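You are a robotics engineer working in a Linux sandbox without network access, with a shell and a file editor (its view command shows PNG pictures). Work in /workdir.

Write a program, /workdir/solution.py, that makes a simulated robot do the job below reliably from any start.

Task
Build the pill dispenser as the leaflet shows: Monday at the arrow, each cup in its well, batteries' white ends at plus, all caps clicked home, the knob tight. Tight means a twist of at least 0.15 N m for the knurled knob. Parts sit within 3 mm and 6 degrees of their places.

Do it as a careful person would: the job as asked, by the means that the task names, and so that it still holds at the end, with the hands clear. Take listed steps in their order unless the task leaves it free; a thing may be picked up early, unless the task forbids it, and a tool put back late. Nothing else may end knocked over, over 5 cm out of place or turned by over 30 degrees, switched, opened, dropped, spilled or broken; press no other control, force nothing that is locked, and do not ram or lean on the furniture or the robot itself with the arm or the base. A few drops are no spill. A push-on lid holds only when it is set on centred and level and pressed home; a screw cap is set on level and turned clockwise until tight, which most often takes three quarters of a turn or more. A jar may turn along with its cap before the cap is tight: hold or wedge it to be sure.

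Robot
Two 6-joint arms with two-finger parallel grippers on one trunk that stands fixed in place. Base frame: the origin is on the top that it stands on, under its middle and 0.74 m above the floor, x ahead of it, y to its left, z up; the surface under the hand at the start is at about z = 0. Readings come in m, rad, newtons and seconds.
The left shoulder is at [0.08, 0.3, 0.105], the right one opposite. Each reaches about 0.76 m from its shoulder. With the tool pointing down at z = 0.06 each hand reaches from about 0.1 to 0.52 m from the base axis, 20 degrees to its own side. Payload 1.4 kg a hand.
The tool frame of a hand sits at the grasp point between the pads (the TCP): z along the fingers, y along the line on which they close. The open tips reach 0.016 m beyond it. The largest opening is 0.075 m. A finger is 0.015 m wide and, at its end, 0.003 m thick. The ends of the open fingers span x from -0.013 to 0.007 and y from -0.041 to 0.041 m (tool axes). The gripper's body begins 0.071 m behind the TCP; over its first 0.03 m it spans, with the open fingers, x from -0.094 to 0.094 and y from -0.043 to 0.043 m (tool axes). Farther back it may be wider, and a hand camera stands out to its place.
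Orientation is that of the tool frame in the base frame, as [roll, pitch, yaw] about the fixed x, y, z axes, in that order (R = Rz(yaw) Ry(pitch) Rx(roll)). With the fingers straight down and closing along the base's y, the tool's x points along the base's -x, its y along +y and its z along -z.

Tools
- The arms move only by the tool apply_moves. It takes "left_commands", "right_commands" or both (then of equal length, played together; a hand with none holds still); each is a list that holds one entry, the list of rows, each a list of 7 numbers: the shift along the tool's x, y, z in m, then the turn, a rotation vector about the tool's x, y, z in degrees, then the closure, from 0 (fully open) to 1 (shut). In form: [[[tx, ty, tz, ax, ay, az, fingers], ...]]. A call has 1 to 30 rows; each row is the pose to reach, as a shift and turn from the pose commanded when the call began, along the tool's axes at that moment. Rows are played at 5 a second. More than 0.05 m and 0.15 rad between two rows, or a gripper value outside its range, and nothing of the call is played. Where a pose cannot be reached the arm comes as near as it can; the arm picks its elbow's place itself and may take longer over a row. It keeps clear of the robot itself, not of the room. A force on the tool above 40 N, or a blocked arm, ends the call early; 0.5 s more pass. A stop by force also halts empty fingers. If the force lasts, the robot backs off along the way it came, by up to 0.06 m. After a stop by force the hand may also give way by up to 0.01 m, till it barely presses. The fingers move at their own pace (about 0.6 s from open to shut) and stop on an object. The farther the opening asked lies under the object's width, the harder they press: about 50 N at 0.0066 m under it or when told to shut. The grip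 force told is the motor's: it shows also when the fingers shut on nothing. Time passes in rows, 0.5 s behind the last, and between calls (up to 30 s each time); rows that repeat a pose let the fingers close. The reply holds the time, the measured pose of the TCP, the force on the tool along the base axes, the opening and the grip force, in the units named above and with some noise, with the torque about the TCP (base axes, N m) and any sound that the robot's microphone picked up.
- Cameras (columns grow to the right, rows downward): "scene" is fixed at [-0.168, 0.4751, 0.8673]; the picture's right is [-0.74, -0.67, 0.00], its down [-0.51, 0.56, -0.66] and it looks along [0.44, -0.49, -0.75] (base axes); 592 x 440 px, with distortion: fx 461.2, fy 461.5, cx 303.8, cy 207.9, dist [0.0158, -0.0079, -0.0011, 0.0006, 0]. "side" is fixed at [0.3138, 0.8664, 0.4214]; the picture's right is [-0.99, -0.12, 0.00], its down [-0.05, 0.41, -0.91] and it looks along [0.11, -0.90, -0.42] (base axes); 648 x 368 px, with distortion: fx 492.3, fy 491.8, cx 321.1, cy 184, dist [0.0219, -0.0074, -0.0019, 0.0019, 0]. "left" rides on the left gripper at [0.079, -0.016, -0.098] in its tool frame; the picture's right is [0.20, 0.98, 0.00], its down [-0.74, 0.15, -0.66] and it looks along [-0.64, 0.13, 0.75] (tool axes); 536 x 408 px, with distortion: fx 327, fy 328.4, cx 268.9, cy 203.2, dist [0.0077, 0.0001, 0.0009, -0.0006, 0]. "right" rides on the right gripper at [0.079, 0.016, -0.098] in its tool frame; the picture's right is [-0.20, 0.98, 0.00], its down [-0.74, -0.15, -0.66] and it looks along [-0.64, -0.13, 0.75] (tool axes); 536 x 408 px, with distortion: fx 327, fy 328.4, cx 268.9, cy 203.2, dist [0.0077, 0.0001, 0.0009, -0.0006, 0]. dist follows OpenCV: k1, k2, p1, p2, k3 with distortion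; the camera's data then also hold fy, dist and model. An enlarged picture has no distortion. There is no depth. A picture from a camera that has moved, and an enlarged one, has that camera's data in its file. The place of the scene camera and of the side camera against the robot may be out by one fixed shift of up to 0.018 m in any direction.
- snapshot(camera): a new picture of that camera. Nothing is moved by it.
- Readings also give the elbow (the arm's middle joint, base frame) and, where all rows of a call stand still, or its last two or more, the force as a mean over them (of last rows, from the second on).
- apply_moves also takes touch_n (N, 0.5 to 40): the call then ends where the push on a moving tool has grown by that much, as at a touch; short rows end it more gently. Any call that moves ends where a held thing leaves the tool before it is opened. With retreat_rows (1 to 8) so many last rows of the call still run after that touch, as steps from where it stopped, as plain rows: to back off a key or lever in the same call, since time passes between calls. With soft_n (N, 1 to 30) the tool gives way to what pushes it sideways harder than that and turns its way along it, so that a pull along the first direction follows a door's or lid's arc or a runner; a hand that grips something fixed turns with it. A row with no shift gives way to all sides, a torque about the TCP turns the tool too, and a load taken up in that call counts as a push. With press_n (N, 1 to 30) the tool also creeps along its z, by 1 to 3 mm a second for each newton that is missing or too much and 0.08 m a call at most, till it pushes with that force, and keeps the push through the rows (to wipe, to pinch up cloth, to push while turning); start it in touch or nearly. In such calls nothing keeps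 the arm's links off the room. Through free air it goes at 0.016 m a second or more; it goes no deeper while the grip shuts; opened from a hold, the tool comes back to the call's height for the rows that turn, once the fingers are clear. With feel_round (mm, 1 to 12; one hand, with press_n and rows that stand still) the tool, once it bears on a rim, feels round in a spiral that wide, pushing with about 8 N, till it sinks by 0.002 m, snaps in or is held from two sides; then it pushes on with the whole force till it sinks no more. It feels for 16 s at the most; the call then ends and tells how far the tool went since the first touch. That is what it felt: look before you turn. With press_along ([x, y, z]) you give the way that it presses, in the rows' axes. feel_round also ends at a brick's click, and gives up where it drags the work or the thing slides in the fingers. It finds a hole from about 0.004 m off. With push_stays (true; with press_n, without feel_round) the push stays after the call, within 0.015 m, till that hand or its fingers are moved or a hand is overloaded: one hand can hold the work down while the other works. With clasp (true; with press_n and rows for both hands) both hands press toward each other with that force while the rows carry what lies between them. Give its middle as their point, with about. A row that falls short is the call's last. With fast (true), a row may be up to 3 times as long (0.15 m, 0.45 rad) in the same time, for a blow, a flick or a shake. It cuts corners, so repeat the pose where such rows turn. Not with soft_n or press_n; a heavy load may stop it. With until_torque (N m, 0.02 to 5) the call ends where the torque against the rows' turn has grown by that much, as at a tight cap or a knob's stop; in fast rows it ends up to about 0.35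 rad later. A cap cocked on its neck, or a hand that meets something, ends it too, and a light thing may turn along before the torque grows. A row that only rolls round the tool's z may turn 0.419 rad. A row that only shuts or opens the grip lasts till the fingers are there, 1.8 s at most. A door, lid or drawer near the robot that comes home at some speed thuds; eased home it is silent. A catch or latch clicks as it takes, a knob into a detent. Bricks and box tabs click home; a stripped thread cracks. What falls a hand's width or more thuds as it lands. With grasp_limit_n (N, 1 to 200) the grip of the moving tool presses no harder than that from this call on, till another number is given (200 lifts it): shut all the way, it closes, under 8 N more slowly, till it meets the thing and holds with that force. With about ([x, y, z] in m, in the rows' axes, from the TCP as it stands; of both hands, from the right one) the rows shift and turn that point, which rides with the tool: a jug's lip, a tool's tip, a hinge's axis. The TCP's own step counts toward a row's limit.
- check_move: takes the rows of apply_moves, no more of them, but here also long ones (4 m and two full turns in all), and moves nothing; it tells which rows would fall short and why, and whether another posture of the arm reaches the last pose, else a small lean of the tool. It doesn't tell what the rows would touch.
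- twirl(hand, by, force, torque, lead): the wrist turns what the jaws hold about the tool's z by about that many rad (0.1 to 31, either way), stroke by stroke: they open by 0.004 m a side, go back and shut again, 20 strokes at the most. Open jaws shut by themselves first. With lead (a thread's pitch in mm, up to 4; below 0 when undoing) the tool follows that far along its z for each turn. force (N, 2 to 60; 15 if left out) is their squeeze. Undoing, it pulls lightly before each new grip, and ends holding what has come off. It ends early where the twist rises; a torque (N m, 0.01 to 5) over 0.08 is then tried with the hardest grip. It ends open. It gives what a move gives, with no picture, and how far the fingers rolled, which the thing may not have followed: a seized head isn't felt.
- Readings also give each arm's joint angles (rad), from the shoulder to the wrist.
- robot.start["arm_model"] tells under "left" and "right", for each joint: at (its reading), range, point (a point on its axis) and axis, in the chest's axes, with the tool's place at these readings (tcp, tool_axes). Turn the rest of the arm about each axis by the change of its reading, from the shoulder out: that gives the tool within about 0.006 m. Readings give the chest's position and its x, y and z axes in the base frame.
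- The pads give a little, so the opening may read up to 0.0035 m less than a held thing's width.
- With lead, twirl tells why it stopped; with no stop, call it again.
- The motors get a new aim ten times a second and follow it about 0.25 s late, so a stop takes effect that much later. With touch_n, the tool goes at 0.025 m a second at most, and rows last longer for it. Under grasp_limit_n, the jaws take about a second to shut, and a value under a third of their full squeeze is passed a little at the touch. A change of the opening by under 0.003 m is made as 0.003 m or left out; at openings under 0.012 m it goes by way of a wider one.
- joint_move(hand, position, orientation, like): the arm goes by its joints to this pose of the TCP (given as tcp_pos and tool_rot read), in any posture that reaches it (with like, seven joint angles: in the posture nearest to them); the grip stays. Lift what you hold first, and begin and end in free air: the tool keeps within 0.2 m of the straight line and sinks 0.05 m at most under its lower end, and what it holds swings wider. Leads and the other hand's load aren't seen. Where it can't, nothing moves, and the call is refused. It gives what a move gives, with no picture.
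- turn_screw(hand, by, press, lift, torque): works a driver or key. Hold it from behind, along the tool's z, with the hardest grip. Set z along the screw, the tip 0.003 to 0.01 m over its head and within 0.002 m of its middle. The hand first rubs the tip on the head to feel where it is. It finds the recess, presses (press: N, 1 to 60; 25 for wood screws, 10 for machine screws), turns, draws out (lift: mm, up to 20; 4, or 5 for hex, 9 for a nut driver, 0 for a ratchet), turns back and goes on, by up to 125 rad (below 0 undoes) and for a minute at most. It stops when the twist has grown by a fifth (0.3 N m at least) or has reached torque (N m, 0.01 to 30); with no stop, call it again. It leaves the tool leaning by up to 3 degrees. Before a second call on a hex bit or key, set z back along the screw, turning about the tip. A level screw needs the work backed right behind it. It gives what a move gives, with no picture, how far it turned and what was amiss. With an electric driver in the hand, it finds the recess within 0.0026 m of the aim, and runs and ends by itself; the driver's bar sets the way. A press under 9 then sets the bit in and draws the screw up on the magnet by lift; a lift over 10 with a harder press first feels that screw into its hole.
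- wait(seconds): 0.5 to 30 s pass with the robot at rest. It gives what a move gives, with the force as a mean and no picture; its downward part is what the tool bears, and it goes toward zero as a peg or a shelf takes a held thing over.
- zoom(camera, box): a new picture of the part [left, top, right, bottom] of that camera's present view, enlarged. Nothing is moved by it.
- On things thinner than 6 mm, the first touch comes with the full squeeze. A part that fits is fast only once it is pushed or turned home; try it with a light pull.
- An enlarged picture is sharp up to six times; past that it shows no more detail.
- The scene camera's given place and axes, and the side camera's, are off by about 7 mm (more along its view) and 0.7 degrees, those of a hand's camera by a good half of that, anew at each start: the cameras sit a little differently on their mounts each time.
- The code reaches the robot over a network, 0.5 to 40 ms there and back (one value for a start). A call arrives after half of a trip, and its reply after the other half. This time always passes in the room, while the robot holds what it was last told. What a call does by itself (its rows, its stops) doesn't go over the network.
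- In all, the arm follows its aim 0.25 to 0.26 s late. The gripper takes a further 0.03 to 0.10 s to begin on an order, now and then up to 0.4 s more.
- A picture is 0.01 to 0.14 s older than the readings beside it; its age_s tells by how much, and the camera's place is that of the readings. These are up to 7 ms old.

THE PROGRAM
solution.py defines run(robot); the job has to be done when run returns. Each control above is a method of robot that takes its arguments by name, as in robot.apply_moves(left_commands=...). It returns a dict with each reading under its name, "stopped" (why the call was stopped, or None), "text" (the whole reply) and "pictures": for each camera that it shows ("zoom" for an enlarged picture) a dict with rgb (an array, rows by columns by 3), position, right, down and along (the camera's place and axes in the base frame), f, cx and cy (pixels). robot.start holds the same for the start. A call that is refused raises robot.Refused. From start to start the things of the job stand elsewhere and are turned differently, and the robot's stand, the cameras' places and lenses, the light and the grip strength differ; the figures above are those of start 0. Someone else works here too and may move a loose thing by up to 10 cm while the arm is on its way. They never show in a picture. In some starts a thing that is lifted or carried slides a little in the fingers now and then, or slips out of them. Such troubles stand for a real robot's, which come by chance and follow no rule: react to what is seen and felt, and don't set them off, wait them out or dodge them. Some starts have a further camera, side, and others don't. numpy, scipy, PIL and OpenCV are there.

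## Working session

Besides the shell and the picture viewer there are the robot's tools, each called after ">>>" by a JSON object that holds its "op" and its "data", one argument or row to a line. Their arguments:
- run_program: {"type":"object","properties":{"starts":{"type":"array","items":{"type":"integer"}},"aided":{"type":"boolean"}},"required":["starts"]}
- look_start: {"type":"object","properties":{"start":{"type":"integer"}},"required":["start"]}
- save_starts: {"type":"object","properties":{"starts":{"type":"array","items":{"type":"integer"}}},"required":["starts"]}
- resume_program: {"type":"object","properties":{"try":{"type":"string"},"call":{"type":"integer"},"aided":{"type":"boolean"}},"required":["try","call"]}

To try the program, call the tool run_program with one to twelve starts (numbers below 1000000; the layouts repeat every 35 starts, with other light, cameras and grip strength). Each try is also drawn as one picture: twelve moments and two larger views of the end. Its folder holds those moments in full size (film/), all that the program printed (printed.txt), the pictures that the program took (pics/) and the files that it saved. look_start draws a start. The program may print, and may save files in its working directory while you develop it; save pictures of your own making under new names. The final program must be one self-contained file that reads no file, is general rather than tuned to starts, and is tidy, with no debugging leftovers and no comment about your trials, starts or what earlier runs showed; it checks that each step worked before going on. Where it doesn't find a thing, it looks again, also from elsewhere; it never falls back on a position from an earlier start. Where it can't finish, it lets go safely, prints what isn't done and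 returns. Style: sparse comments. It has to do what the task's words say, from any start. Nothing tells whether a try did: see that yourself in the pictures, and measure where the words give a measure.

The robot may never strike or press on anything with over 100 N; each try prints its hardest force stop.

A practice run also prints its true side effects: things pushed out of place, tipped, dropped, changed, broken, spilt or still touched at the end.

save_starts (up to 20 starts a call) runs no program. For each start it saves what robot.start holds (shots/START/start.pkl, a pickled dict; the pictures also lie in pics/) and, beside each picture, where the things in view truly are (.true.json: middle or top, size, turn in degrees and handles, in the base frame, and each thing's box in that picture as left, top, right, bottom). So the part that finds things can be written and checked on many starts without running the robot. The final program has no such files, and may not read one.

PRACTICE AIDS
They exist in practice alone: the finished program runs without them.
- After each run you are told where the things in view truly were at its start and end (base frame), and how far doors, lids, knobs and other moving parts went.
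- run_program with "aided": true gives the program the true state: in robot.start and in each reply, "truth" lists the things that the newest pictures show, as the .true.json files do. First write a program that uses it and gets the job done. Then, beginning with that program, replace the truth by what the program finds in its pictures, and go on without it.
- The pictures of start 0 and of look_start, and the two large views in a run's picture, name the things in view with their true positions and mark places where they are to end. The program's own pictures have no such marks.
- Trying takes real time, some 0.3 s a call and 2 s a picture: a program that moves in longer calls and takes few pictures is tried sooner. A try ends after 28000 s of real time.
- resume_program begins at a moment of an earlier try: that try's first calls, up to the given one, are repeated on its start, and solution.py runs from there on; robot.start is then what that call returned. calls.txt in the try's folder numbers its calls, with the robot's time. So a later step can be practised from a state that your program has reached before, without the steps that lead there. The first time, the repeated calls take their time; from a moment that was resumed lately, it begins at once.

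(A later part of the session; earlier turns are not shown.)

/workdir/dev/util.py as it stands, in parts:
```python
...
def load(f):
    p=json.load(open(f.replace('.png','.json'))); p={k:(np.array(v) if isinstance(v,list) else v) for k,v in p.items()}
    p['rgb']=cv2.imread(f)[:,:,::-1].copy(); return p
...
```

```bash
cd /workdir; cat src/80_job.py; cat dev/build.sh dev/hooks.py dev/trace.py dev/x5.py dev/lib.py
```

```text
# ---------------------------------------------------------------- the job

class Job(Watcher):

    def lower(self, arm, T, heights, free=False):
        """Steps down through these heights above T; tells whether it got through them untouched."""
        for height in heights:
            short = arm.glide(shift(z=height) @ T, free=free)
            if arm.cut_short or short[2] < (-5 if free else -3.2) * MM:
                return False
        return True

    def approach(self, arm, T, height):
        """Comes down through free air to that height above T."""
        start = (arm.pose - T)[2, 3] - height
        steps = np.r_[np.arange(start, 0.018, -0.025), 0.009, 0.004, 0] + height
        if not self.lower(arm, T, steps, free=True):
            raise Trouble('something is in the way')

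    def rise(self, arm, least):
        arm.glide(self.above(arm, arm.pose, least, arm.gap))

    def take(self, arm, part, G):
        gap = opening(part)
        self.give_way(arm)
        self.travel(arm, self.above(arm, part.pose @ G, HOVER, gap), gap)
        fit = self.refit(arm, [arm.view(part.hull(part.pose, 0.018))], part, part.pose, 6, 5 if part.turns else 0.01)
        if fit.score < 0.3:
            raise Trouble('the ' + part.name + ' is not at its place')
        part.place = levelled(fit.T, part.place[2, 3])
        pose = levelled(fit.T, fit.T[2, 3])
        self.approach(arm, pose @ G, 0)
        arm.set_gap(0, grasp_limit_n=part.squeeze)
        if abs(arm.gap - part.width + 1 * MM) > 2.5 * MM:
            raise Trouble('missed the ' + part.name)
        view = arm.view(part.hull(pose, 0.008))
        sideways = (inv(view.hand) @ pose)[1, 3]
        pose = shift(*-sideways * view.hand[:3, 1]) @ pose
        fit = self.refit(arm, [view], part, pose, 1.5, 2 if part.turns else 0.01)
        arm.load, arm.grip = part, inv(view.hand) @ fit.T
        self.rise(arm, HOVER)

    def put_down(self, arm, pose):
        part, T = arm.load, pose @ inv(arm.grip)
        self.travel(arm, self.above(arm, T, HOVER, arm.gap))
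        self.approach(arm, T, 0.004)
        self.lower(arm, T, np.arange(1, -6, -2) * MM)
        part.place = levelled(arm.pose @ arm.grip)
        self.let_go(arm, 22 * MM)

    def let_go(self, arm, spare):
        arm.play([arm.q])
        arm.set_gap(opening(arm.load, spare))
        arm.load = None
        self.rise(arm, HOVER)

    def sight_seat(self, arm, target, mm):
        """Looks at the held part and its host; returns the seat's pose."""
        part, host = arm.load, arm.load.host
        both = np.r_[part.hull(host.pose @ target, 0.02), part.hull(arm.pose @ arm.grip, 0.005)]
        views = [arm.view()] + ([arm.view(both)] if part.radius < 0.05 else [])
        self.held = self.refit_grip(arm, views[-1:], 0.4, 0.5)
        arm.grip = inv(views[-1].hand) @ self.held.T
        fit = self.refit(arm, views, host, host.pose, mm, 1.5 if host is self.base else 3)
        if fit.count < 40:
            return host.pose @ target
        if fit.score < 0.4:
            raise Trouble('the ' + host.name + ' is not at its place')
        host.place = levelled(fit.T) if host is self.base else levelled(inv(host.host.pose) @ fit.T, host.place[2, 3])
        return fit.T @ target

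    def insert(self, arm, target):
        """Brings the held part down into its seat; returns the seat's pose."""
        part = arm.load
        self.travel(arm, self.above(arm, part.host.pose @ target @ inv(arm.grip), self.lift_over(part), arm.gap))
        seat = self.sight_seat(arm, target, 4)
        for attempt in range(4):
            self.approach(arm, seat @ inv(arm.grip), part.entry + 0.004)
            seat = self.sight_seat(arm, target, 1.5)
            T = seat @ inv(arm.grip)
            for height in np.array([3, 2.5, 2, 1.5]) * MM + part.entry:
                if norm(arm.glide(shift(z=height) @ T, free=True)[:2]) < 0.55 * MM:
                    break
            self.lower(arm, T, np.arange(part.entry - 1 * MM, part.proud - 7 * MM, -2.5 * MM))
            if self.height_over(arm, seat) < part.proud + 2.5 * MM:
                return seat
            arm.glide(shift(z=part.entry + 0.012) @ T)
        raise Trouble('the ' + part.name + " doesn't go in")

    @staticmethod
    def height_over(arm, seat):
        return (inv(seat) @ arm.pose @ arm.grip)[2, 3]

    def snap(self, arm):
        clicks = arm.clicks
        for force in (12, 18, 25, 32):
            arm.push(force)
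            if arm.clicks > clicks:
                return True
        return False

    def fit_in(self, part):
        for _ in range(4):
            arm, G, target, final = self.next_move(part)
            self.take(arm, part, G)
            if final:
                break
            self.put_down(arm, target)
        seat = self.insert(arm, target)
        if part.snaps:
            self.snap(arm)
        if part.name == 'knob':
            self.screw(arm, seat)
        part.place, part.home = target, True
        self.let_go(arm, 8 * MM)
        return arm, seat
#!/bin/bash
cd /workdir; (for f in src/*.py; do cat $f; done; for f in "$@"; do cat dev/$f.py; done) > solution.py; python -c "compile(open('/workdir/solution.py').read(),'s','exec')"


# ================= DEV HOOKS
import pickle, time, os, sys, traceback
np.set_printoptions(precision=2, suppress=True, linewidth=200)
exec(open('/workdir/dev/truthmap.py').read())


class Spy:
    def __init__(s, robot):
        s.robot, s.start, s.Refused, s.n, s.truth, s.last, s.texts = robot, robot.start, robot.Refused, 0, robot.start.get('truth', []), robot.start, []
    def __getattr__(s, name):
        f = getattr(s.robot, name)
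        def call(**k):
            s.n += 1
            r = f(**k)
            if r.get('truth') and r.get('pictures'): s.truth = r['truth']
            if 't' in r: s.last = r
            extra = [l for l in r['text'].split('\n') if not any(l.startswith(p) for p in ('t:', 'left_', 'right_', 'chest', 'pictur', 'Pictur')) and 'joints allow' not in l]
            if name not in ('zoom', 'snapshot') and any(e.strip() for e in extra): log('   [%d %s] %s' % (s.n, name, ' | '.join(e for e in extra if e.strip())[:400]))
            return r
        return call

LOG = open('log.txt', 'w')
def log(*a):
    print(*a, file=LOG, flush=True)

def true_of(job, part):
    c = [truth_pose(t) for p, t in truth_parts(job, job.robot.truth) if p.name == part.name]
    held = [a for a in job.arms if a.load is part]
    at = held[0].pose @ held[0].grip if held else part.pose
    return min(c, key=lambda T: norm(T[:3, 3] - at[:3, 3])) if c else None

def fmt(step): return '[%5.1f %5.1f %5.1f | %4.1f %4.1f %5.1f]' % (*(step[:3] / MM), *(step[3:] / DEG))

def draw(view, fits):
    im = view.rgb[:, :, ::-1].copy()
    cs, _ = cv2.findContours(view.hidden, cv2.RETR_LIST, cv2.CHAIN_APPROX_SIMPLE); cv2.drawContours(im, cs, -1, (255, 128, 0), 1)
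    for f in fits:
        for e in f.edges:
            if e.view is not view: continue
            for p, k in zip(view.pixel(apply(f.T, e.local)), e.misses(f.T, 1.5)[1]):
                cv2.circle(im, tuple(np.round(p * 16).astype(int)), 16, (0, 255, 0) if k > 0.4 else (255, 0, 255), -1, cv2.LINE_AA, 4)
    return im

def dump(job, name):
    st = dict(n=job.robot.n, sightings=job.sightings, marks=job.marks, bench=job.bench, fixtures=[(s.__dict__) for s in job.fixtures],
              parts=[(p.place, p.home) for p in [job.base] + job.parts],
              arms=[{k: (job.parts.index(v) if isinstance(v, Part) else v) for k, v in a.__dict__.items() if k not in ('robot', 'finger_views')} for a in job.arms])
    pickle.dump(st, open('state_%s.pkl' % name, 'wb')); log('== state', name, 'call', job.robot.n, 't %.0f' % job.robot.last['t'])

def undump(job, path):
    st = pickle.load(open(path, 'rb')); job.bench = st['bench']; job.sightings, job.marks = st['sightings'], st['marks']; job.robot.n = st['n']
    for d in st['fixtures']:
        s = Solid.__new__(Solid); s.__dict__.update(d); job.fixtures.append(s)
    for p, (a, b) in zip([job.base] + job.parts, st['parts']): p.place, p.home = a, b
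    for a, d in zip(job.arms, st['arms']):
        a.__dict__.update(d); a.load = None if a.load is None else job.parts[a.load]

def stub_survey(job):
    set_truth(job, job.robot.truth)
    v = View(job.robot.start['pictures']['scene'])
    job.bench = flat(0.53, slide(v, LEAFLET, [flat(0.53, job.base.pose[1, 3])], 0.1)[0][1][1, 3])

T0 = time.time(); FITS = []
def force(job, arm): return np.array(job.robot.last[arm.hand + '_force'])
def wrap_method(cls, name, after=None, before=None):
    f = getattr(cls, name)
    def g(self, *a, **k):
        if before: before(self, *a, **k)
        r = f(self, *a, **k)
        if after: after(self, r, *a, **k)
        return r
    setattr(cls, name, g)

def snap(job, views, fit, tag):
    for v, k in zip(views, 'abcdefgh'): cv2.imwrite('fit_%03d%s_%s.jpg' % (job.robot.n, k, tag.replace(' ', '')), draw(v, [fit]))

def true_rel(job, part):
    a, b = true_of(job, part), true_of(job, part.host)
    return '' if a is None or b is None else 'TRUE ' + fmt(between(part.seat, inv(b) @ a))

def pack(v): return dict(pic={**v.picture, 'rgb': cv2.imencode('.jpg', v.rgb, [cv2.IMWRITE_JPEG_QUALITY, 96])[1]}, T=v.T, hand=v.hand, hidden=np.packbits(v.hidden))
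def record(job, kind, arm, views, part, args, fit):
    with open('fits.pkl', 'ab') as f:
        pickle.dump(dict(kind=kind, n=job.robot.n, views=[pack(v) for v in views], part=([job.base] + job.parts).index(part) if part in [job.base] + job.parts else part.name, args=args, T=fit.T, score=fit.score,
                         places=[(p.place, p.home) for p in [job.base] + job.parts], load=None if arm.load is None else job.parts.index(arm.load), grip=arm.grip), f)

def t_refit(job, fit, arm, views, part, guess, *a):
    log('  %d refit %s %.2f n %d' % (job.robot.n, part.name, fit.score, fit.count), fmt(between(guess, fit.T))); snap(job, views, fit, part.name)
    record(job, 'refit', arm, views, part, (guess,) + a, fit)
def t_grip(job, fit, arm, views, *a):
    log('  %d grip %.2f n %d' % (job.robot.n, fit.score, fit.count), fmt(between(arm.grip, inv(views[0].hand) @ fit.T)), 'gap %.1f' % (arm.gap / MM)); snap(job, views, fit, 'held')
    record(job, 'grip', arm, views, arm.load, a, fit)
wrap_method(Watcher, 'refit', t_refit); wrap_method(Watcher, 'refit_grip', t_grip)
wrap_method(Planner, 'next_move', lambda job, r, part: log('##', part.name, r[0].hand, 'tilt %.0f' % (np.arcsin(-r[1][2, 0]) / DEG), 'final', r[3], 'call', job.robot.n, 't %.0f real %.0f cpu %.0f' % (job.robot.last['t'], time.time() - T0, time.process_time())))
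wrap_method(Job, 'take', lambda job, r, arm, part, G: log('  took: gap %.1f' % (arm.gap / MM), 'grip vs plan', fmt(between(inv(G), arm.grip))))
wrap_method(Job, 'sight_seat', lambda job, r, arm, *a: log('    seen rel', fmt(between(np.eye(4), inv(r) @ arm.pose @ arm.grip)), true_rel(job, arm.load)))
wrap_method(Job, 'lower', lambda job, r, arm, T, h, free=False: log('  %d lower %s' % (job.robot.n, r), 'to %.1f' % (h[-1] / MM), fmt(between(T, arm.pose)), force(job, arm)))
_push = Arm.push
def push(arm, F):
    p = arm.pose; _push(arm, F); log('  push', F, fmt(between(p, arm.pose)))
Arm.push = push

def run(robot):
    robot = Spy(robot); job = Job(robot)
    if RESUME: undump(job, RESUME); [a.take(robot.start) for a in job.arms]
    else:
        stub_survey(job); true = job.base.pose
        for arm in job.arms: job.calibrate(arm, job.base, 6)
        log('mark error', fmt(between(true, job.base.pose)), job.misfit, len(job.marks))
        dump(job, 'cal')
    for k, part in enumerate(job.parts):
        if part.home or k not in WHICH: continue
        robot.zoom(camera='scene', box=[0, 0, 592, 440] if 0 else [0, 0, *robot.start['pictures']['scene']['rgb'].shape[1::-1]] if not RESUME else [0, 0, 400, 300])
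        for p, t in truth_parts(job, robot.truth):
            if not p.home and p.name != 'battery' and (p.place is None or norm((p.place - truth_pose(t))[:2, 3]) > 0.012):
                log('!! moved', p.name); p.place = truth_pose(t)
        arm, seat = job.fit_in(part)
        view = arm.view(part.hull(part.pose, 0.02))
        fit = job.refit(arm, [view], part, seat, 1.5, 2 if part.turns else 0.01)
        log('  done', true_rel(job, part)); dump(job, str(k))
RESUME = None; WHICH = [0, 1, 2, 3, 4, 5, 12, 13]
import sys,os; sys.path.insert(0,'/workdir/dev')
import pickle,glob,json,time
for f in sorted(glob.glob('/workdir/src/*.py')): exec(compile(open(f).read(),f,'exec'))
np.set_printoptions(precision=3,suppress=True,linewidth=200)
from mont import mont
from util import load,rect
def draw(view,fits,scale=1):
    im=cv2.resize(view.rgb[:,:,::-1],None,fx=scale,fy=scale,interpolation=cv2.INTER_CUBIC).copy()
    cs,_=cv2.findContours(cv2.resize(view.hidden,None,fx=scale,fy=scale,interpolation=cv2.INTER_NEAREST),cv2.RETR_LIST,cv2.CHAIN_APPROX_SIMPLE); cv2.drawContours(im,cs,-1,(255,128,0),1)
    for f in fits:
        for e in f.edges:
            if e.view is not view: continue
            w=e.misses(f.T,1.5)[1]
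            for p,k in zip(view.pixel(apply(f.T,e.local)),w):
                cv2.circle(im,tuple(np.round(((p+0.5)*scale-0.5)*16).astype(int)),16,(0,255,0) if k>0.4 else (255,0,255),-1,cv2.LINE_AA,4)
    return im
FING=np.array([(x,y,z) for xs,ys,z in (((-9,5),(-0.5,4),17),((-30,11),(-0.5,12),-20),((-75,17),(-0.5,33),-62)) for x in xs for y in ys])*MM
def cover_fingers(view,hand,gap,pad=2.5*MM):
    for s in (-1,1):
        pts=(FING+[0,gap/2,0])*[1,s,1]
        for a,b in ((0,8),(4,12)):
            cv2.fillConvexPoly(view.hidden,cv2.convexHull(np.round(view.pixel(apply(hand,pts[a:b]))).astype(np.int32)),1)
    body=[(x*MM,y*MM,z*MM) for x in(-95,8) for y in(-70,70) for z in(-58,-75)]
    cv2.fillConvexPoly(view.hidden,cv2.convexHull(np.round(view.pixel(apply(hand,body))).astype(np.int32)),1)
    k=int(pad*view.f/0.13)*2+1
    view.hidden=cv2.dilate(view.hidden,np.ones((k,k),np.uint8))
def dimfit(model,P,shots,free,prior=3.0,iters=4,spread=[.02]*3+[.06]*3,reach=6,verbose=True):
    """shots: dicts with views,guess,T"""
    P=dict(P); P0=dict(P)
    for it in range(iters):
        S=model(P); H=np.eye(len(free))/prior**2*1e-6*1e6; g=np.array([(P0[k]-P[k]) for k in free])/prior**2; sc=[]
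        Sd=[model({**P,k:P[k]+1e-4}) for k in free]
        for sh in shots:
            sp=sh.get('spread',spread); ar=sh.get('around',())
            f=Fit(sh["views"],S,sh["guess"],np.diag(sp)**2,reach=reach,start=sh['T'],around=ar); sh['T']=f.T; sh['fit']=f; sc.append(f.score)
            if f.score<0.3: continue
            A=[];M=[];W=[]
            for e in f.edges:
                v=e.view; e.measure(5); miss,w,sl=e.misses(f.T,3.0 if it<iters-2 else 1.5)
                pts=apply(f.T,e.local); D=np.zeros((len(e),len(free)))
                for k in np.unique(e.owner):
                    so=S[k]; ST=f.T@so.T; dist=v.depth(ST[:3,3]+ST[:3,2]*so.z.mean()); spc=6*dist/v.f
                    r0=apply(ST,so.rims(apply(inv(ST),v.eye),spc)[1]); m=np.flatnonzero(e.owner==k)
                    near=np.argmin(((pts[m,None]-r0[None])**2).sum(2),1)
                    for j,Sj in enumerate(Sd):
                        s2=Sj[k]
                        if np.array_equal(s2.T,so.T) and np.array_equal(s2.z,so.z) and s2.radius==so.radius and s2.bore==so.bore and s2.fillet==so.fillet and np.array_equal(s2.outline,so.outline): continue
                        ST2=f.T@s2.T; r1=apply(ST2,s2.rims(apply(inv(ST2),v.eye),spc)[1])
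                        if len(r1)==len(r0): D[m,j]=((r1-r0)[near]*sl[m,:3]).sum(1)/1e-4
                A.append(np.c_[sl,D]);M.append(miss);W.append(w)
            A,M,W=map(np.concatenate,(A,M,W)); N=(A.T*W/5)@A; b=(A.T*W/5)@M
            pr=np.diag(np.asarray(sp,float)**-2); N[:6,:6]+=pr; b[:6]+=pr@between(f.T,sh['guess'])
            K=N[6:,:6]@np.linalg.inv(N[:6,:6]); H+=N[6:,6:]-K@N[:6,6:]; g+=b[6:]-K@b[:6]
        d=np.linalg.solve(H,g)
        for k,x in zip(free,d): P[k]+=x*(1.5 if it<iters-2 else 1)
        if verbose: print(it,'score %.3f min %.2f'%(np.mean(sc),np.min(sc)),'maxstep %.2f'%np.abs(d).max(),flush=True)
    sd=np.sqrt(np.diag(np.linalg.inv(H)))
    print(', '.join('%s=%.2f'%(k,P[k])+('(%.1f)'%s if s>0.15 else '') for k,s in zip(free,sd)))
    return P
def mount_of(pic,T,gap):
    v=View(pic); v.T=inv(T)@v.T; S=finger_model(gap)
    C=np.diag([.003]*3+[.005]*3)**2; f=Fit([v],S,np.eye(4),C,reach=24); f=Fit([v],S,np.eye(4),C,reach=8,start=f.T)
    return f.T
def shots_of(word,runs=(19,17)):
    out=[]
    for run in runs:
        D=pickle.load(open(f'/workdir/runs/007_start{run}/log.pkl','rb'))
        for l in D['log']:
            if word in l['thing']['name']:
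                vs=[View(p) for p in l['pics']]
                for v in vs: cover_fingers(v,l['T'],0.075,6*MM)
                t=l['thing']; out.append(dict(views=vs,thing=t,run=run,h=l['h'],hand=l['T']))
    return out
def truth_of(s):
    out={}
    for cam in ('scene','side','left','right'):
        tr=json.load(open(f'/workdir/shots/{s}/pics/000_{cam}.true.json'))
        tr=tr if isinstance(tr,list) else tr.get('things',tr)
        for t in tr: out[(t['name'],tuple(t['centre']))]=t
    return list(out.values())
def start_of(s): return pickle.load(open(f'/workdir/shots/{s}/start.pkl','rb'))
def unpack(d):
    v=View({**d['pic'],'rgb':cv2.imdecode(d['pic']['rgb'],1)},d['T']); v.hand=d['hand']; v.hidden=np.unpackbits(d['hidden'])[:v.hidden.size].reshape(v.hidden.shape); return v
def wire(view,solids,im=None,col=(0,255,255)):
    im=view.rgb[:,:,::-1].copy() if im is None else im
    for s in solids:
        c=apply(s.T,s.corners); n=len(c)//2
        for i in range(n):
            for a,b in ((i,(i+1)%n),(n+i,n+(i+1)%n))+(((i,n+i),) if n<10 or i%4==0 else ()):
                p=np.linspace(c[a],c[b],40); p=p[view.depth(p)>0.03]
                if len(p)>1: cv2.polylines(im,[np.clip(view.pixel(p),-5000,5000).round().astype(np.int32)],False,col,1,cv2.LINE_AA)
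    return im
```

```bash
cd /workdir; cat dev/truthmap.py dev/plan_test.py dev/x6.py dev/t.py dev/mont.py dev/lay.py; ls runs runs/015*; ls shots/0 shots/0/pics; python -c "
import json
d=json.load(open('shots/0/pics/000_scene.true.json'))
print(json.dumps(d)[:3500])"
```

```text
def truth_pose(t):
    n=t['name']; c=t['centre']; z=t['foot_top_z'][0]; T=flat(c[0],c[1],(t['yaw']+90)*DEG,z)
    if n=='dispenser base': T=T@shift(0.04)
    if n=='dispenser cover': T=T@shift(0.0065)
    return T
def truth_parts(P,tr):
    out=[]; bats=[p for p in P.parts if p.name=='battery']
    for t in tr:
        n=t['name']
        if n=='dispenser base': out.append((P.base,t))
        elif n=='dispenser battery':
            if bats: out.append((bats.pop(0),t))
        else:
            n={'dispenser cover':'cover','cover washer':'washer','knurled knob':'knob'}.get(n,n).replace(' dose','')
            out+=[(p,t) for p in P.parts if p.name.lower()==n]
    return out
def set_truth(P,tr):
    for p,t in truth_parts(P,tr): p.place=truth_pose(t)
exec(open('/workdir/dev/lib.py').read())
exec(open('/workdir/dev/truthmap.py').read())
class R: pass
for s in map(int,sys.argv[1:]) if len(sys.argv)>1 else range(35):
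    r=R(); r.start=start_of(s); P=Planner(r); tr=truth_of(s); set_truth(P,tr)
    v=View(r.start['pictures']['scene']); b=P.base.pose
    P.bench=flat(0.53,slide(v,LEAFLET,[flat(0.53,b[1,3])],0.1)[0][1][1,3])
    out=[]; t0=time.time()
    for p in P.parts:
        if p.place is None: out.append('?'+p.name[:3]); p.place,p.home=p.seat,True; continue
        txt=p.name[:3]+':'
        try:
            for k in range(3):
                arm,G,target,final=P.next_move(p); txt+='%s%d'%(arm.hand[0].upper(),round(np.degrees(np.arcsin(-G[2,0]))))
                if final: break
                p.place=target
        except Trouble as e: txt+='FAIL'
        out.append(txt); p.place,p.home=p.seat,True
    print(s,'%.0fs'%(time.time()-t0),' '.join(out),flush=True)

def run(robot):
    robot = Spy(robot); job = Job(robot); stub_survey(job); true = job.base.pose
    job.headroom = lambda arm, q: np.minimum(Planner.headroom(job, arm, q) + 0.02, 1)
    for arm in job.arms: job.calibrate(arm, job.base, 6)
    log('mark error', fmt(between(true, job.base.pose)), job.misfit, len(job.marks)); dump(job, 'cal')
    y = job.bench[1, 3]; V = []
    for k, p in ((1, (0.53, y - 0.2)), (1, (0.45, y - 0.5)), (1, (0.15, y - 0.5)), (1, (0.05, -0.04)), (1, (0.08, 0.25)), (0, (0.08, -0.25)), (0, (0.05, 0.04)), (0, (0.53, y + 0.2)), (0, (0.42, y + 0.55)), (0, (0.25, y + 0.58)), (0, (0.7, y + 0.4))):
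        arm = job.arms[k]; job.give_way(arm)
        T, cost = job.viewpoints(arm, np.r_[p, 0], (0.25, 0.3, 0.35, 0.45, 0.55), leans=(-20, 0, 20))
        if not len(T): log('none', p); continue
        for j in range(2):
            i = cost.argmin()
            try: job.travel(arm, T[i])
            except Trouble as e: log(p, e); break
            V.append((p, pack(arm.view())))
            cost = cost - 8 * np.minimum(norm(T[:, :3, 3] - T[i, :3, 3]), 0.2)
    pickle.dump(V, open('V.pkl', 'wb'))
exec(open('/workdir/dev/lib.py').read())
V=[(p,unpack(d)) for p,d in pickle.load(open('runs/015_start26/V.pkl','rb'))]
st=pickle.load(open('runs/015_start26/state_cal.pkl','rb')); B=st['bench']
f=Fit([v for p,v in V],LEAFLET,B,leeway(B,B,[30,30,1],[.1,.1,2]),reach=30); f=Fit([v for p,v in V],LEAFLET,B,leeway(B,B,[30,30,1],[.1,.1,2]),reach=10,start=f.T); print(B[:3,3],f.T[:3,3],yaw_of(f.T)/DEG,f.score)
mont([wire(v,placed(BENCH,f.T)+MOUNTINGS) for p,v in V],'v/a.png',5,400)
import sys, cv2, numpy as np
def mont(files, out, cols=3, w=None, labels=None):
    ims=[cv2.imread(f) if isinstance(f,str) else f for f in files]
    if w: ims=[cv2.resize(i,(w,int(i.shape[0]*w/i.shape[1])),interpolation=cv2.INTER_AREA if w<i.shape[1] else cv2.INTER_CUBIC) for i in ims]
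    H=max(i.shape[0] for i in ims); W=max(i.shape[1] for i in ims)
    rows=(len(ims)+cols-1)//cols
    M=np.zeros((rows*H,cols*W,3),np.uint8)
    for k,i in enumerate(ims):
        r,c=divmod(k,cols); M[r*H:r*H+i.shape[0],c*W:c*W+i.shape[1]]=i
        t=labels[k] if labels else (files[k][-28:] if isinstance(files[k],str) else str(k))
        cv2.putText(M,t,(c*W+4,r*H+14),0,0.45,(0,0,0),3); cv2.putText(M,t,(c*W+4,r*H+14),0,0.45,(0,255,255),1)
    cv2.imwrite(out,M)
if __name__=='__main__':
    mont(sys.argv[4:],sys.argv[1],int(sys.argv[2]),int(sys.argv[3]) or None)
import json,glob,pickle,numpy as np
for s in range(35):
    T={}
    for f in sorted(glob.glob(f'shots/{s}/pics/*.true.json')):
        for t in json.load(open(f))['things']:
            T[(t['name'],tuple(t['centre']))]=t
    d=pickle.load(open(f'shots/{s}/start.pkl','rb'))
    print(s,'cams',list(d['pictures']),'scene',d['pictures']['scene']['position'], 'L',d['left_tcp_pos'],'R',d['right_tcp_pos'])
    print('   ',' '.join(f"{k[0].replace('dispenser ','').replace(' dose cup','')[:7]}({t['centre'][0]*1000:.0f},{t['centre'][1]*1000:.0f},{t['yaw']:.0f})" for k,t in T.items()))
runs:
003_start24
004_start24
005_start24
006_start12
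006_start2
006_start24
006_start5
007_start17
007_start19
008_start12
008_start24
009_start12
010_start12
010_start24
011_start12
011_start24
012_start12
013_start24
013_start47
014_start12
014_start24
015_start26

runs/015_start26:
calls.txt
film
film.png
log.txt
pics
printed.txt
solution.py
shots/0:
pics
start.pkl

shots/0/pics:
000_left.json
000_left.png
000_left.true.json
000_right.json
000_right.png
000_right.true.json
000_scene.json
000_scene.png
000_scene.true.json
000_side.json
000_side.png
000_side.true.json
{"time_s": 0.0, "things": [{"name": "dispenser base", "centre": [0.36, -0.08, 0.05], "size": [0.184, 0.264, 0.1], "yaw": -90.0, "tilt": 0, "foot_top_z": [0.0, 0.1], "box": [250, 173, 361, 260]}, {"name": "monday dose cup", "centre": [0.221, -0.29, 0.016], "size": [0.03, 0.03, 0.032], "yaw": 18.0, "tilt": 0, "foot_top_z": [0.0, 0.032], "box": [389, 183, 402, 199]}, {"name": "tuesday dose cup", "centre": [0.146, -0.115, 0.016], "size": [0.03, 0.03, 0.032], "yaw": -148.0, "tilt": 0, "foot_top_z": [0.0, 0.032], "box": [371, 239, 385, 258]}, {"name": "wednesday dose cup", "centre": [0.205, -0.412, 0.016], "size": [0.03, 0.03, 0.032], "yaw": 9.0, "tilt": 0, "foot_top_z": [0.0, 0.032], "box": [421, 162, 433, 178]}, {"name": "thursday dose cup", "centre": [0.369, -0.247, 0.016], "size": [0.03, 0.03, 0.032], "yaw": -166.0, "tilt": 0, "foot_top_z": [0.0, 0.032], "box": [333, 165, 345, 181]}, {"name": "friday dose cup", "centre": [0.142, -0.291, 0.016], "size": [0.03, 0.03, 0.032], "yaw": -119.0, "tilt": 0, "foot_top_z": [0.0, 0.032], "box": [415, 199, 429, 216]}, {"name": "saturday dose cup", "centre": [0.316, -0.409, 0.016], "size": [0.03, 0.03, 0.032], "yaw": -12.0, "tilt": 0, "foot_top_z": [0.0, 0.032], "box": [386, 144, 398, 160]}, {"name": "sunday dose cup", "centre":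 [0.199, -0.237, 0.016], "size": [0.03, 0.03, 0.032], "yaw": -107.0, "tilt": 0, "foot_top_z": [0.0, 0.032], "box": [383, 199, 397, 216]}, {"name": "cup wheel", "centre": [0.415, 0.145, 0.015], "size": [0.16, 0.16, 0.03], "yaw": -50.0, "tilt": 0, "foot_top_z": [0.0, 0.03], "box": [180, 229, 250, 274]}, {"name": "dispenser cover", "centre": [0.493, -0.46, 0.029], "size": [0.174, 0.187, 0.058], "yaw": -97.0, "tilt": 0, "foot_top_z": [0.0, 0.058], "box": [322, 92, 382, 139]}, {"name": "cover washer", "centre": [0.447, -0.222, 0.013], "size": [0.026, 0.026, 0.002], "yaw": -119.0, "tilt": 0, "foot_top_z": [0.012, 0.014], "box": [306, 161, 316, 168]}, {"name": "dispenser battery", "centre": [0.179, 0.205, 0.007], "size": [0.05, 0.014, 0.014], "yaw": -22.0, "tilt": 0, "foot_top_z": [0.0, 0.014], "box": [260, 326, 276, 350]}, {"name": "dispenser battery", "centre": [0.573, 0.308, 0.007], "size": [0.05, 0.014, 0.014], "yaw": -62.0, "tilt": 0, "foot_top_z": [0.0, 0.014]}, {"name": "battery hatch", "centre": [0.255, 0.165, 0.011], "size": [0.064, 0.057, 0.021], "yaw": -90.0, "tilt": 0, "foot_top_z": [0.0, 0.021], "box": [242, 282, 276, 321]}, {"name": "alarm lens", "centre": [0.295, 0.334, 0.012], "size": [0.029, 0.029, 0.024], "yaw": -140.0, "tilt": 0, "foot_top_z": [0.0, 0.025], "box": [171, 337, 188, 354]}, {"name": "window lid", "centre": [0.149, 0.037, 0.012], "size": [0.042, 0.042, 0.023], "yaw": -173.0, "tilt": 0, "foot_top_z": [0.0, 0.023], "box": [320, 281, 347, 305]}]}
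```

View /workdir/start0/pics/000_scene.png

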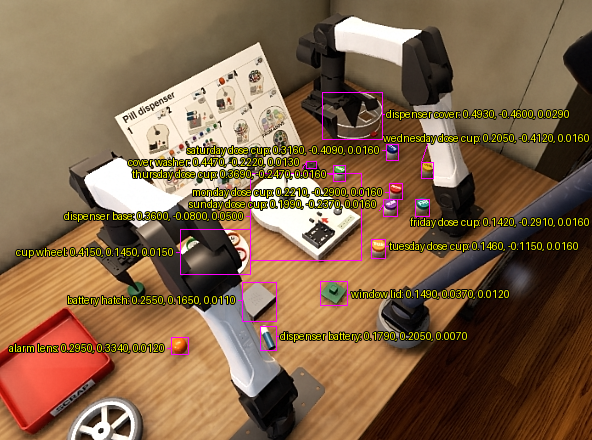

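View /workdir/start0/pics/000_side.png

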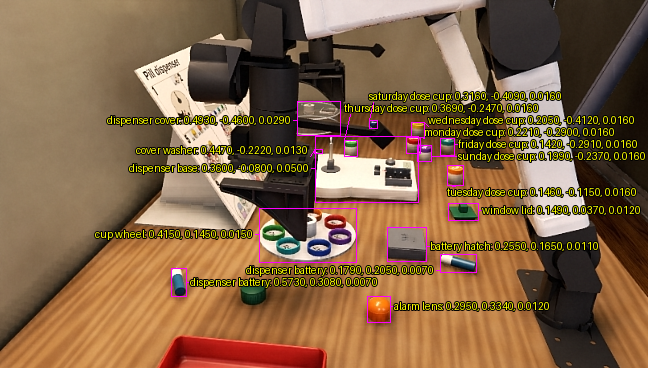

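```bash
cd /workdir; cat runs/015_start26/log.txt | head -20; tail -15 runs/015_start26/printed.txt; python dev/lay.py | grep -v cams | cut -c1-420 | head -8; python dev/lay.py | grep cams | cut -c1-150
```

```text
  File "<frozen runpy>", line 88, in _run_code
  File "solution.py", line 1379, in run
    for arm in job.arms: job.calibrate(arm, job.base, 6)
                         ~~~~~~~~~~~~~^^^^^^^^^^^^^^^^^^
  File "solution.py", line 1111, in calibrate
    self.travel(arm, T[cost.argmin()])
    ~~~~~~~~~~~^^^^^^^^^^^^^^^^^^^^^^^
  File "solution.py", line 943, in travel
    for corner in self.route(arm, arm.joints_for(T), max(arm.gap, gap or 0)):
                  ~~~~~~~~~~^^^^^^^^^^^^^^^^^^^^^^^^^^^^^^^^^^^^^^^^^^^^^^^^
  File "solution.py", line 929, in route
    raise Trouble('no clear way')
<run_path>.Trouble: no clear way
    base(360,-80,-90) monday(221,-290,18) tuesday(146,-115,-148) wednesd(205,-412,9) thursda(369,-247,-166) friday(142,-291,-119) saturda(316,-409,-12) sunday(199,-237,-107) cup whe(415,145,-50) cover(493,-460,-97) cover w(447,-222,-119) battery(179,205,-22) battery(573,308,-62) battery(255,165,-90) alarm l(295,334,-140) window (149,37,-173)
    base(349,111,-86) monday(316,-125,-79) tuesday(130,-12,58) wednesd(217,-91,-120) thursda(381,-35,-106) friday(162,-98,-84) saturda(221,-219,143) sunday(320,-57,101) cup whe(407,377,-67) cover(521,-225,-28) cover w(458,-27,-95) battery(140,88,110) battery(181,579,55) battery(250,386,-12) alarm l(172,306,-86) window (186,485,-72)
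    base(362,113,-90) monday(362,-109,-101) tuesday(191,-54,-100) wednesd(232,-192,167) thursda(298,-89,-97) friday(296,-179,-127) saturda(240,-292,-161) sunday(273,-15,24) cup whe(405,365,-43) cover(512,-248,15) cover w(426,-51,-79) battery(125,53,-27) battery(132,-75,43) battery(157,159,-123) alarm l(90,452,-77) window (238,314,14)
    base(342,-369,89) monday(263,-610,76) tuesday(91,-458,46) wednesd(254,-714,46) thursda(362,-535,-65) friday(100,-580,-163) saturda(252,-785,-138) sunday(260,-507,-108) cup whe(351,-154,93) cover(487,-748,-93) cover w(440,-544,-103) battery(536,-47,-150) battery(176,-13,104) battery(67,-144,-130) alarm l(534,27,-67) window (267,74,154)
    base(360,120,-90) monday(399,-151,115) tuesday(134,169,152) wednesd(284,-236,-31) thursda(255,-17,-100) friday(115,-5,-83) saturda(204,-176,-106) sunday(260,-71,-124) cup whe(398,351,-53) cover(560,-262,151) cover w(481,-56,-84) battery(140,249,131) battery(225,290,146) battery(106,507,126) alarm l(146,421,109) window (340,532,116)
    base(339,-184,-84) monday(236,-411,-46) tuesday(146,-277,-104) wednesd(128,-441,-58) thursda(367,-369,-87) friday(202,-355,-11) saturda(287,-538,-129) sunday(302,-353,-91) cup whe(398,43,179) cover(466,-544,90) cover w(434,-372,-70) battery(255,34,179) battery(89,118,-154) battery(118,-71,162) alarm l(321,179,-36) window (312,283,-122)
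    base(360,-72,-92) monday(338,-351,-166) tuesday(221,-295,70) wednesd(231,-476,87) thursda(374,-247,-80) friday(247,-385,27) saturda(354,-453,174) sunday(306,-255,98) cup whe(372,155,-103) cover(536,-395,109) cover w(451,-216,-92) battery(228,89,-178) battery(183,-145,123) battery(131,16,-97) alarm l(143,256,-46) window (125,163,-27)
    base(357,119,-89) monday(238,-22,-75) tuesday(106,137,148) wednesd(147,-203,-72) thursda(379,-32,-97) friday(177,-72,-55) saturda(322,-244,93) sunday(299,-54,74) cup whe(415,345,-50) cover(491,-209,-80) cover w(453,-56,-73) battery(127,464,-128) battery(115,208,-74) battery(304,535,45) alarm l(426,605,-171) window (197,384,15)
0 cams ['scene', 'right', 'left', 'side'] scene [-0.168   0.4751  0.8673] L [0.396, 0.296, 0.1185] R [0.3979, -0.2961, 0.1207]
1 cams ['scene', 'right', 'left', 'side'] scene [-0.47    0.9584  0.9959] L [0.396, 0.2966, 0.1154] R [0.3974, -0.2959, 0.1206]
2 cams ['scene', 'right', 'left', 'side'] scene [-0.1196 -0.3614  1.0285] L [0.3949, 0.296, 0.1167] R [0.3978, -0.2962, 0.1207]
3 cams ['scene', 'right', 'left', 'side'] scene [-0.3572 -0.978   0.753 ] L [0.3957, 0.2959, 0.1145] R [0.3983, -0.296, 0.1268]
4 cams ['scene', 'right', 'left', 'side'] scene [-0.1815  1.1012  0.9679] L [0.3963, 0.2961, 0.1155] R [0.3971, -0.296, 0.1209]
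5 cams ['scene', 'right', 'left', 'side'] scene [0.5767 0.5872 0.7891] L [0.3954, 0.2962, 0.1151] R [0.3976, -0.2964, 0.1207]
6 cams ['scene', 'right', 'left', 'side'] scene [-0.2374  0.8722  0.9805] L [0.3968, 0.296, 0.1153] R [0.399, -0.2965, 0.1203]
7 cams ['scene', 'right', 'left', 'side'] scene [-0.2076  0.5788  1.0171] L [0.3967, 0.296, 0.1154] R [0.3971, -0.2962, 0.1206]
8 cams ['scene', 'right', 'left', 'side'] scene [-0.2381  0.7099  0.858 ] L [0.3969, 0.2957, 0.116] R [0.3967, -0.2957, 0.1215]
9 cams ['scene', 'right', 'left', 'side'] scene [-0.2883  0.7385  1.0679] L [0.3973, 0.2958, 0.109] R [0.3976, -0.296, 0.1204]
10 cams ['scene', 'right', 'left', 'side'] scene [-0.317   0.7904  1.1832] L [0.3964, 0.2956, 0.1208] R [0.3969, -0.296, 0.1265]
11 cams ['scene', 'right', 'left', 'side'] scene [-0.0615  0.3861  1.    ] L [0.3965, 0.2962, 0.1157] R [0.1888, -0.6285, 0.1189]
12 cams ['scene', 'right', 'left', 'side'] scene [-0.2414 -0.3774  0.9789] L [0.3985, 0.2966, 0.1204] R [0.3968, -0.296, 0.1208]
13 cams ['scene', 'right', 'left', 'side'] scene [-0.3077  0.4288  0.8922] L [0.3962, 0.2964, 0.1151] R [0.3976, -0.2961, 0.1212]
14 cams ['scene', 'right', 'left', 'side'] scene [-0.3586  0.7859  0.8956] L [0.3976, 0.2966, 0.1084] R [0.3986, -0.2965, 0.1204]
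15 cams ['scene', 'right', 'left', 'side'] scene [-0.1733  0.3525  0.9878] L [0.3948, 0.2958, 0.1138] R [0.0856, -0.643, 0.1185]
16 cams ['scene', 'right', 'left', 'side'] scene [-0.0201  0.5103  1.0139] L [0.3966, 0.2955, 0.1152] R [0.3974, -0.2962, 0.1209]
17 cams ['scene', 'right', 'left', 'side'] scene [-0.1452 -0.8002  0.8813] L [0.3971, 0.2962, 0.1151] R [0.397, -0.2956, 0.1206]
18 cams ['scene', 'right', 'left', 'side'] scene [-0.372   0.5631  0.7719] L [0.3975, 0.2957, 0.1198] R [0.3976, -0.296, 0.1231]
19 cams ['scene', 'right', 'left', 'side'] scene [-0.4663  1.1028  1.5574] L [0.3987, 0.296, 0.1198] R [0.3987, -0.2957, 0.1199]
20 cams ['scene', 'right', 'left', 'side'] scene [-0.2142  0.5137  0.8855] L [0.3943, 0.2957, 0.1167] R [0.3978, -0.2962, 0.1205]
21 cams ['scene', 'right', 'left', 'side'] scene [-0.0931 -0.7057  1.0372] L [0.3969, 0.2959, 0.1259] R [0.3992, -0.296, 0.1276]
22 cams ['scene', 'right', 'left', 'side'] scene [-0.3442 -0.6475  0.6732] L [0.3973, 0.2953, 0.1151] R [0.3975, -0.2961, 0.1207]
23 cams ['scene', 'right', 'left', 'side'] scene [-0.137   0.5825  0.8164] L [0.3934, 0.296, 0.1161] R [0.3976, -0.2962, 0.1209]
24 cams ['scene', 'right', 'left', 'side'] scene [-0.144   0.4525  0.9592] L [0.3948, 0.2962, 0.1178] R [0.1892, -0.6284, 0.1201]
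25 cams ['scene', 'right', 'left', 'side'] scene [-0.3265  0.8942  1.1787] L [0.3983, 0.296, 0.1146] R [0.3976, -0.2958, 0.1205]
26 cams ['scene', 'right', 'left', 'side'] scene [0.0478 0.5067 0.9496] L [0.397, 0.2954, 0.1161] R [0.3968, -0.2957, 0.1218]
27 cams ['scene', 'right', 'left', 'side'] scene [-0.2402  0.6167  1.2851] L [0.3966, 0.2955, 0.1156] R [0.3976, -0.2961, 0.1203]
28 cams ['scene', 'right', 'left', 'side'] scene [-0.5572 -0.6672  1.0118] L [0.3974, 0.2957, 0.1186] R [0.3965, -0.2963, 0.124]
29 cams ['scene', 'right', 'left', 'side'] scene [-0.0929  0.5583  0.8728] L [0.3969, 0.2959, 0.1152] R [0.3975, -0.2963, 0.121]
30 cams ['scene', 'right', 'left', 'side'] scene [-0.411  -0.85    0.6869] L [0.3966, 0.2957, 0.1152] R [0.3977, -0.2959, 0.1207]
31 cams ['scene', 'right', 'left', 'side'] scene [-0.2218  0.6471  1.2987] L [0.3958, 0.296, 0.1153] R [0.3977, -0.296, 0.121]
32 cams ['scene', 'right', 'left', 'side'] scene [-0.1315  0.5383  0.9965] L [0.3959, 0.2957, 0.1159] R [0.3953, -0.2956, 0.122]
33 cams ['scene', 'right', 'left', 'side'] scene [-0.2184  0.899   1.0092] L [0.3977, 0.2957, 0.1149] R [0.3977, -0.2958, 0.1207]
34 cams ['scene', 'right', 'left', 'side'] scene [-0.301   0.7923  1.1871] L [0.3983, 0.2958, 0.1199] R [0.3971, -0.2961, 0.1205]
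```

```bash
cd /workdir; python dev/mont.py v/a.png 4 480 shots/26/pics/000_scene.png shots/3/pics/000_scene.png shots/5/pics/000_scene.png shots/7/pics/000_scene.png shots/9/pics/000_scene.png shots/11/pics/000_scene.png shots/19/pics/000_scene.png shots/4/pics/000_scene.png shots/18/pics/000_scene.png shots/24/pics/000_scene.png shots/12/pics/000_scene.png shots/29/pics/000_scene.png
```

```text
(no output)
```

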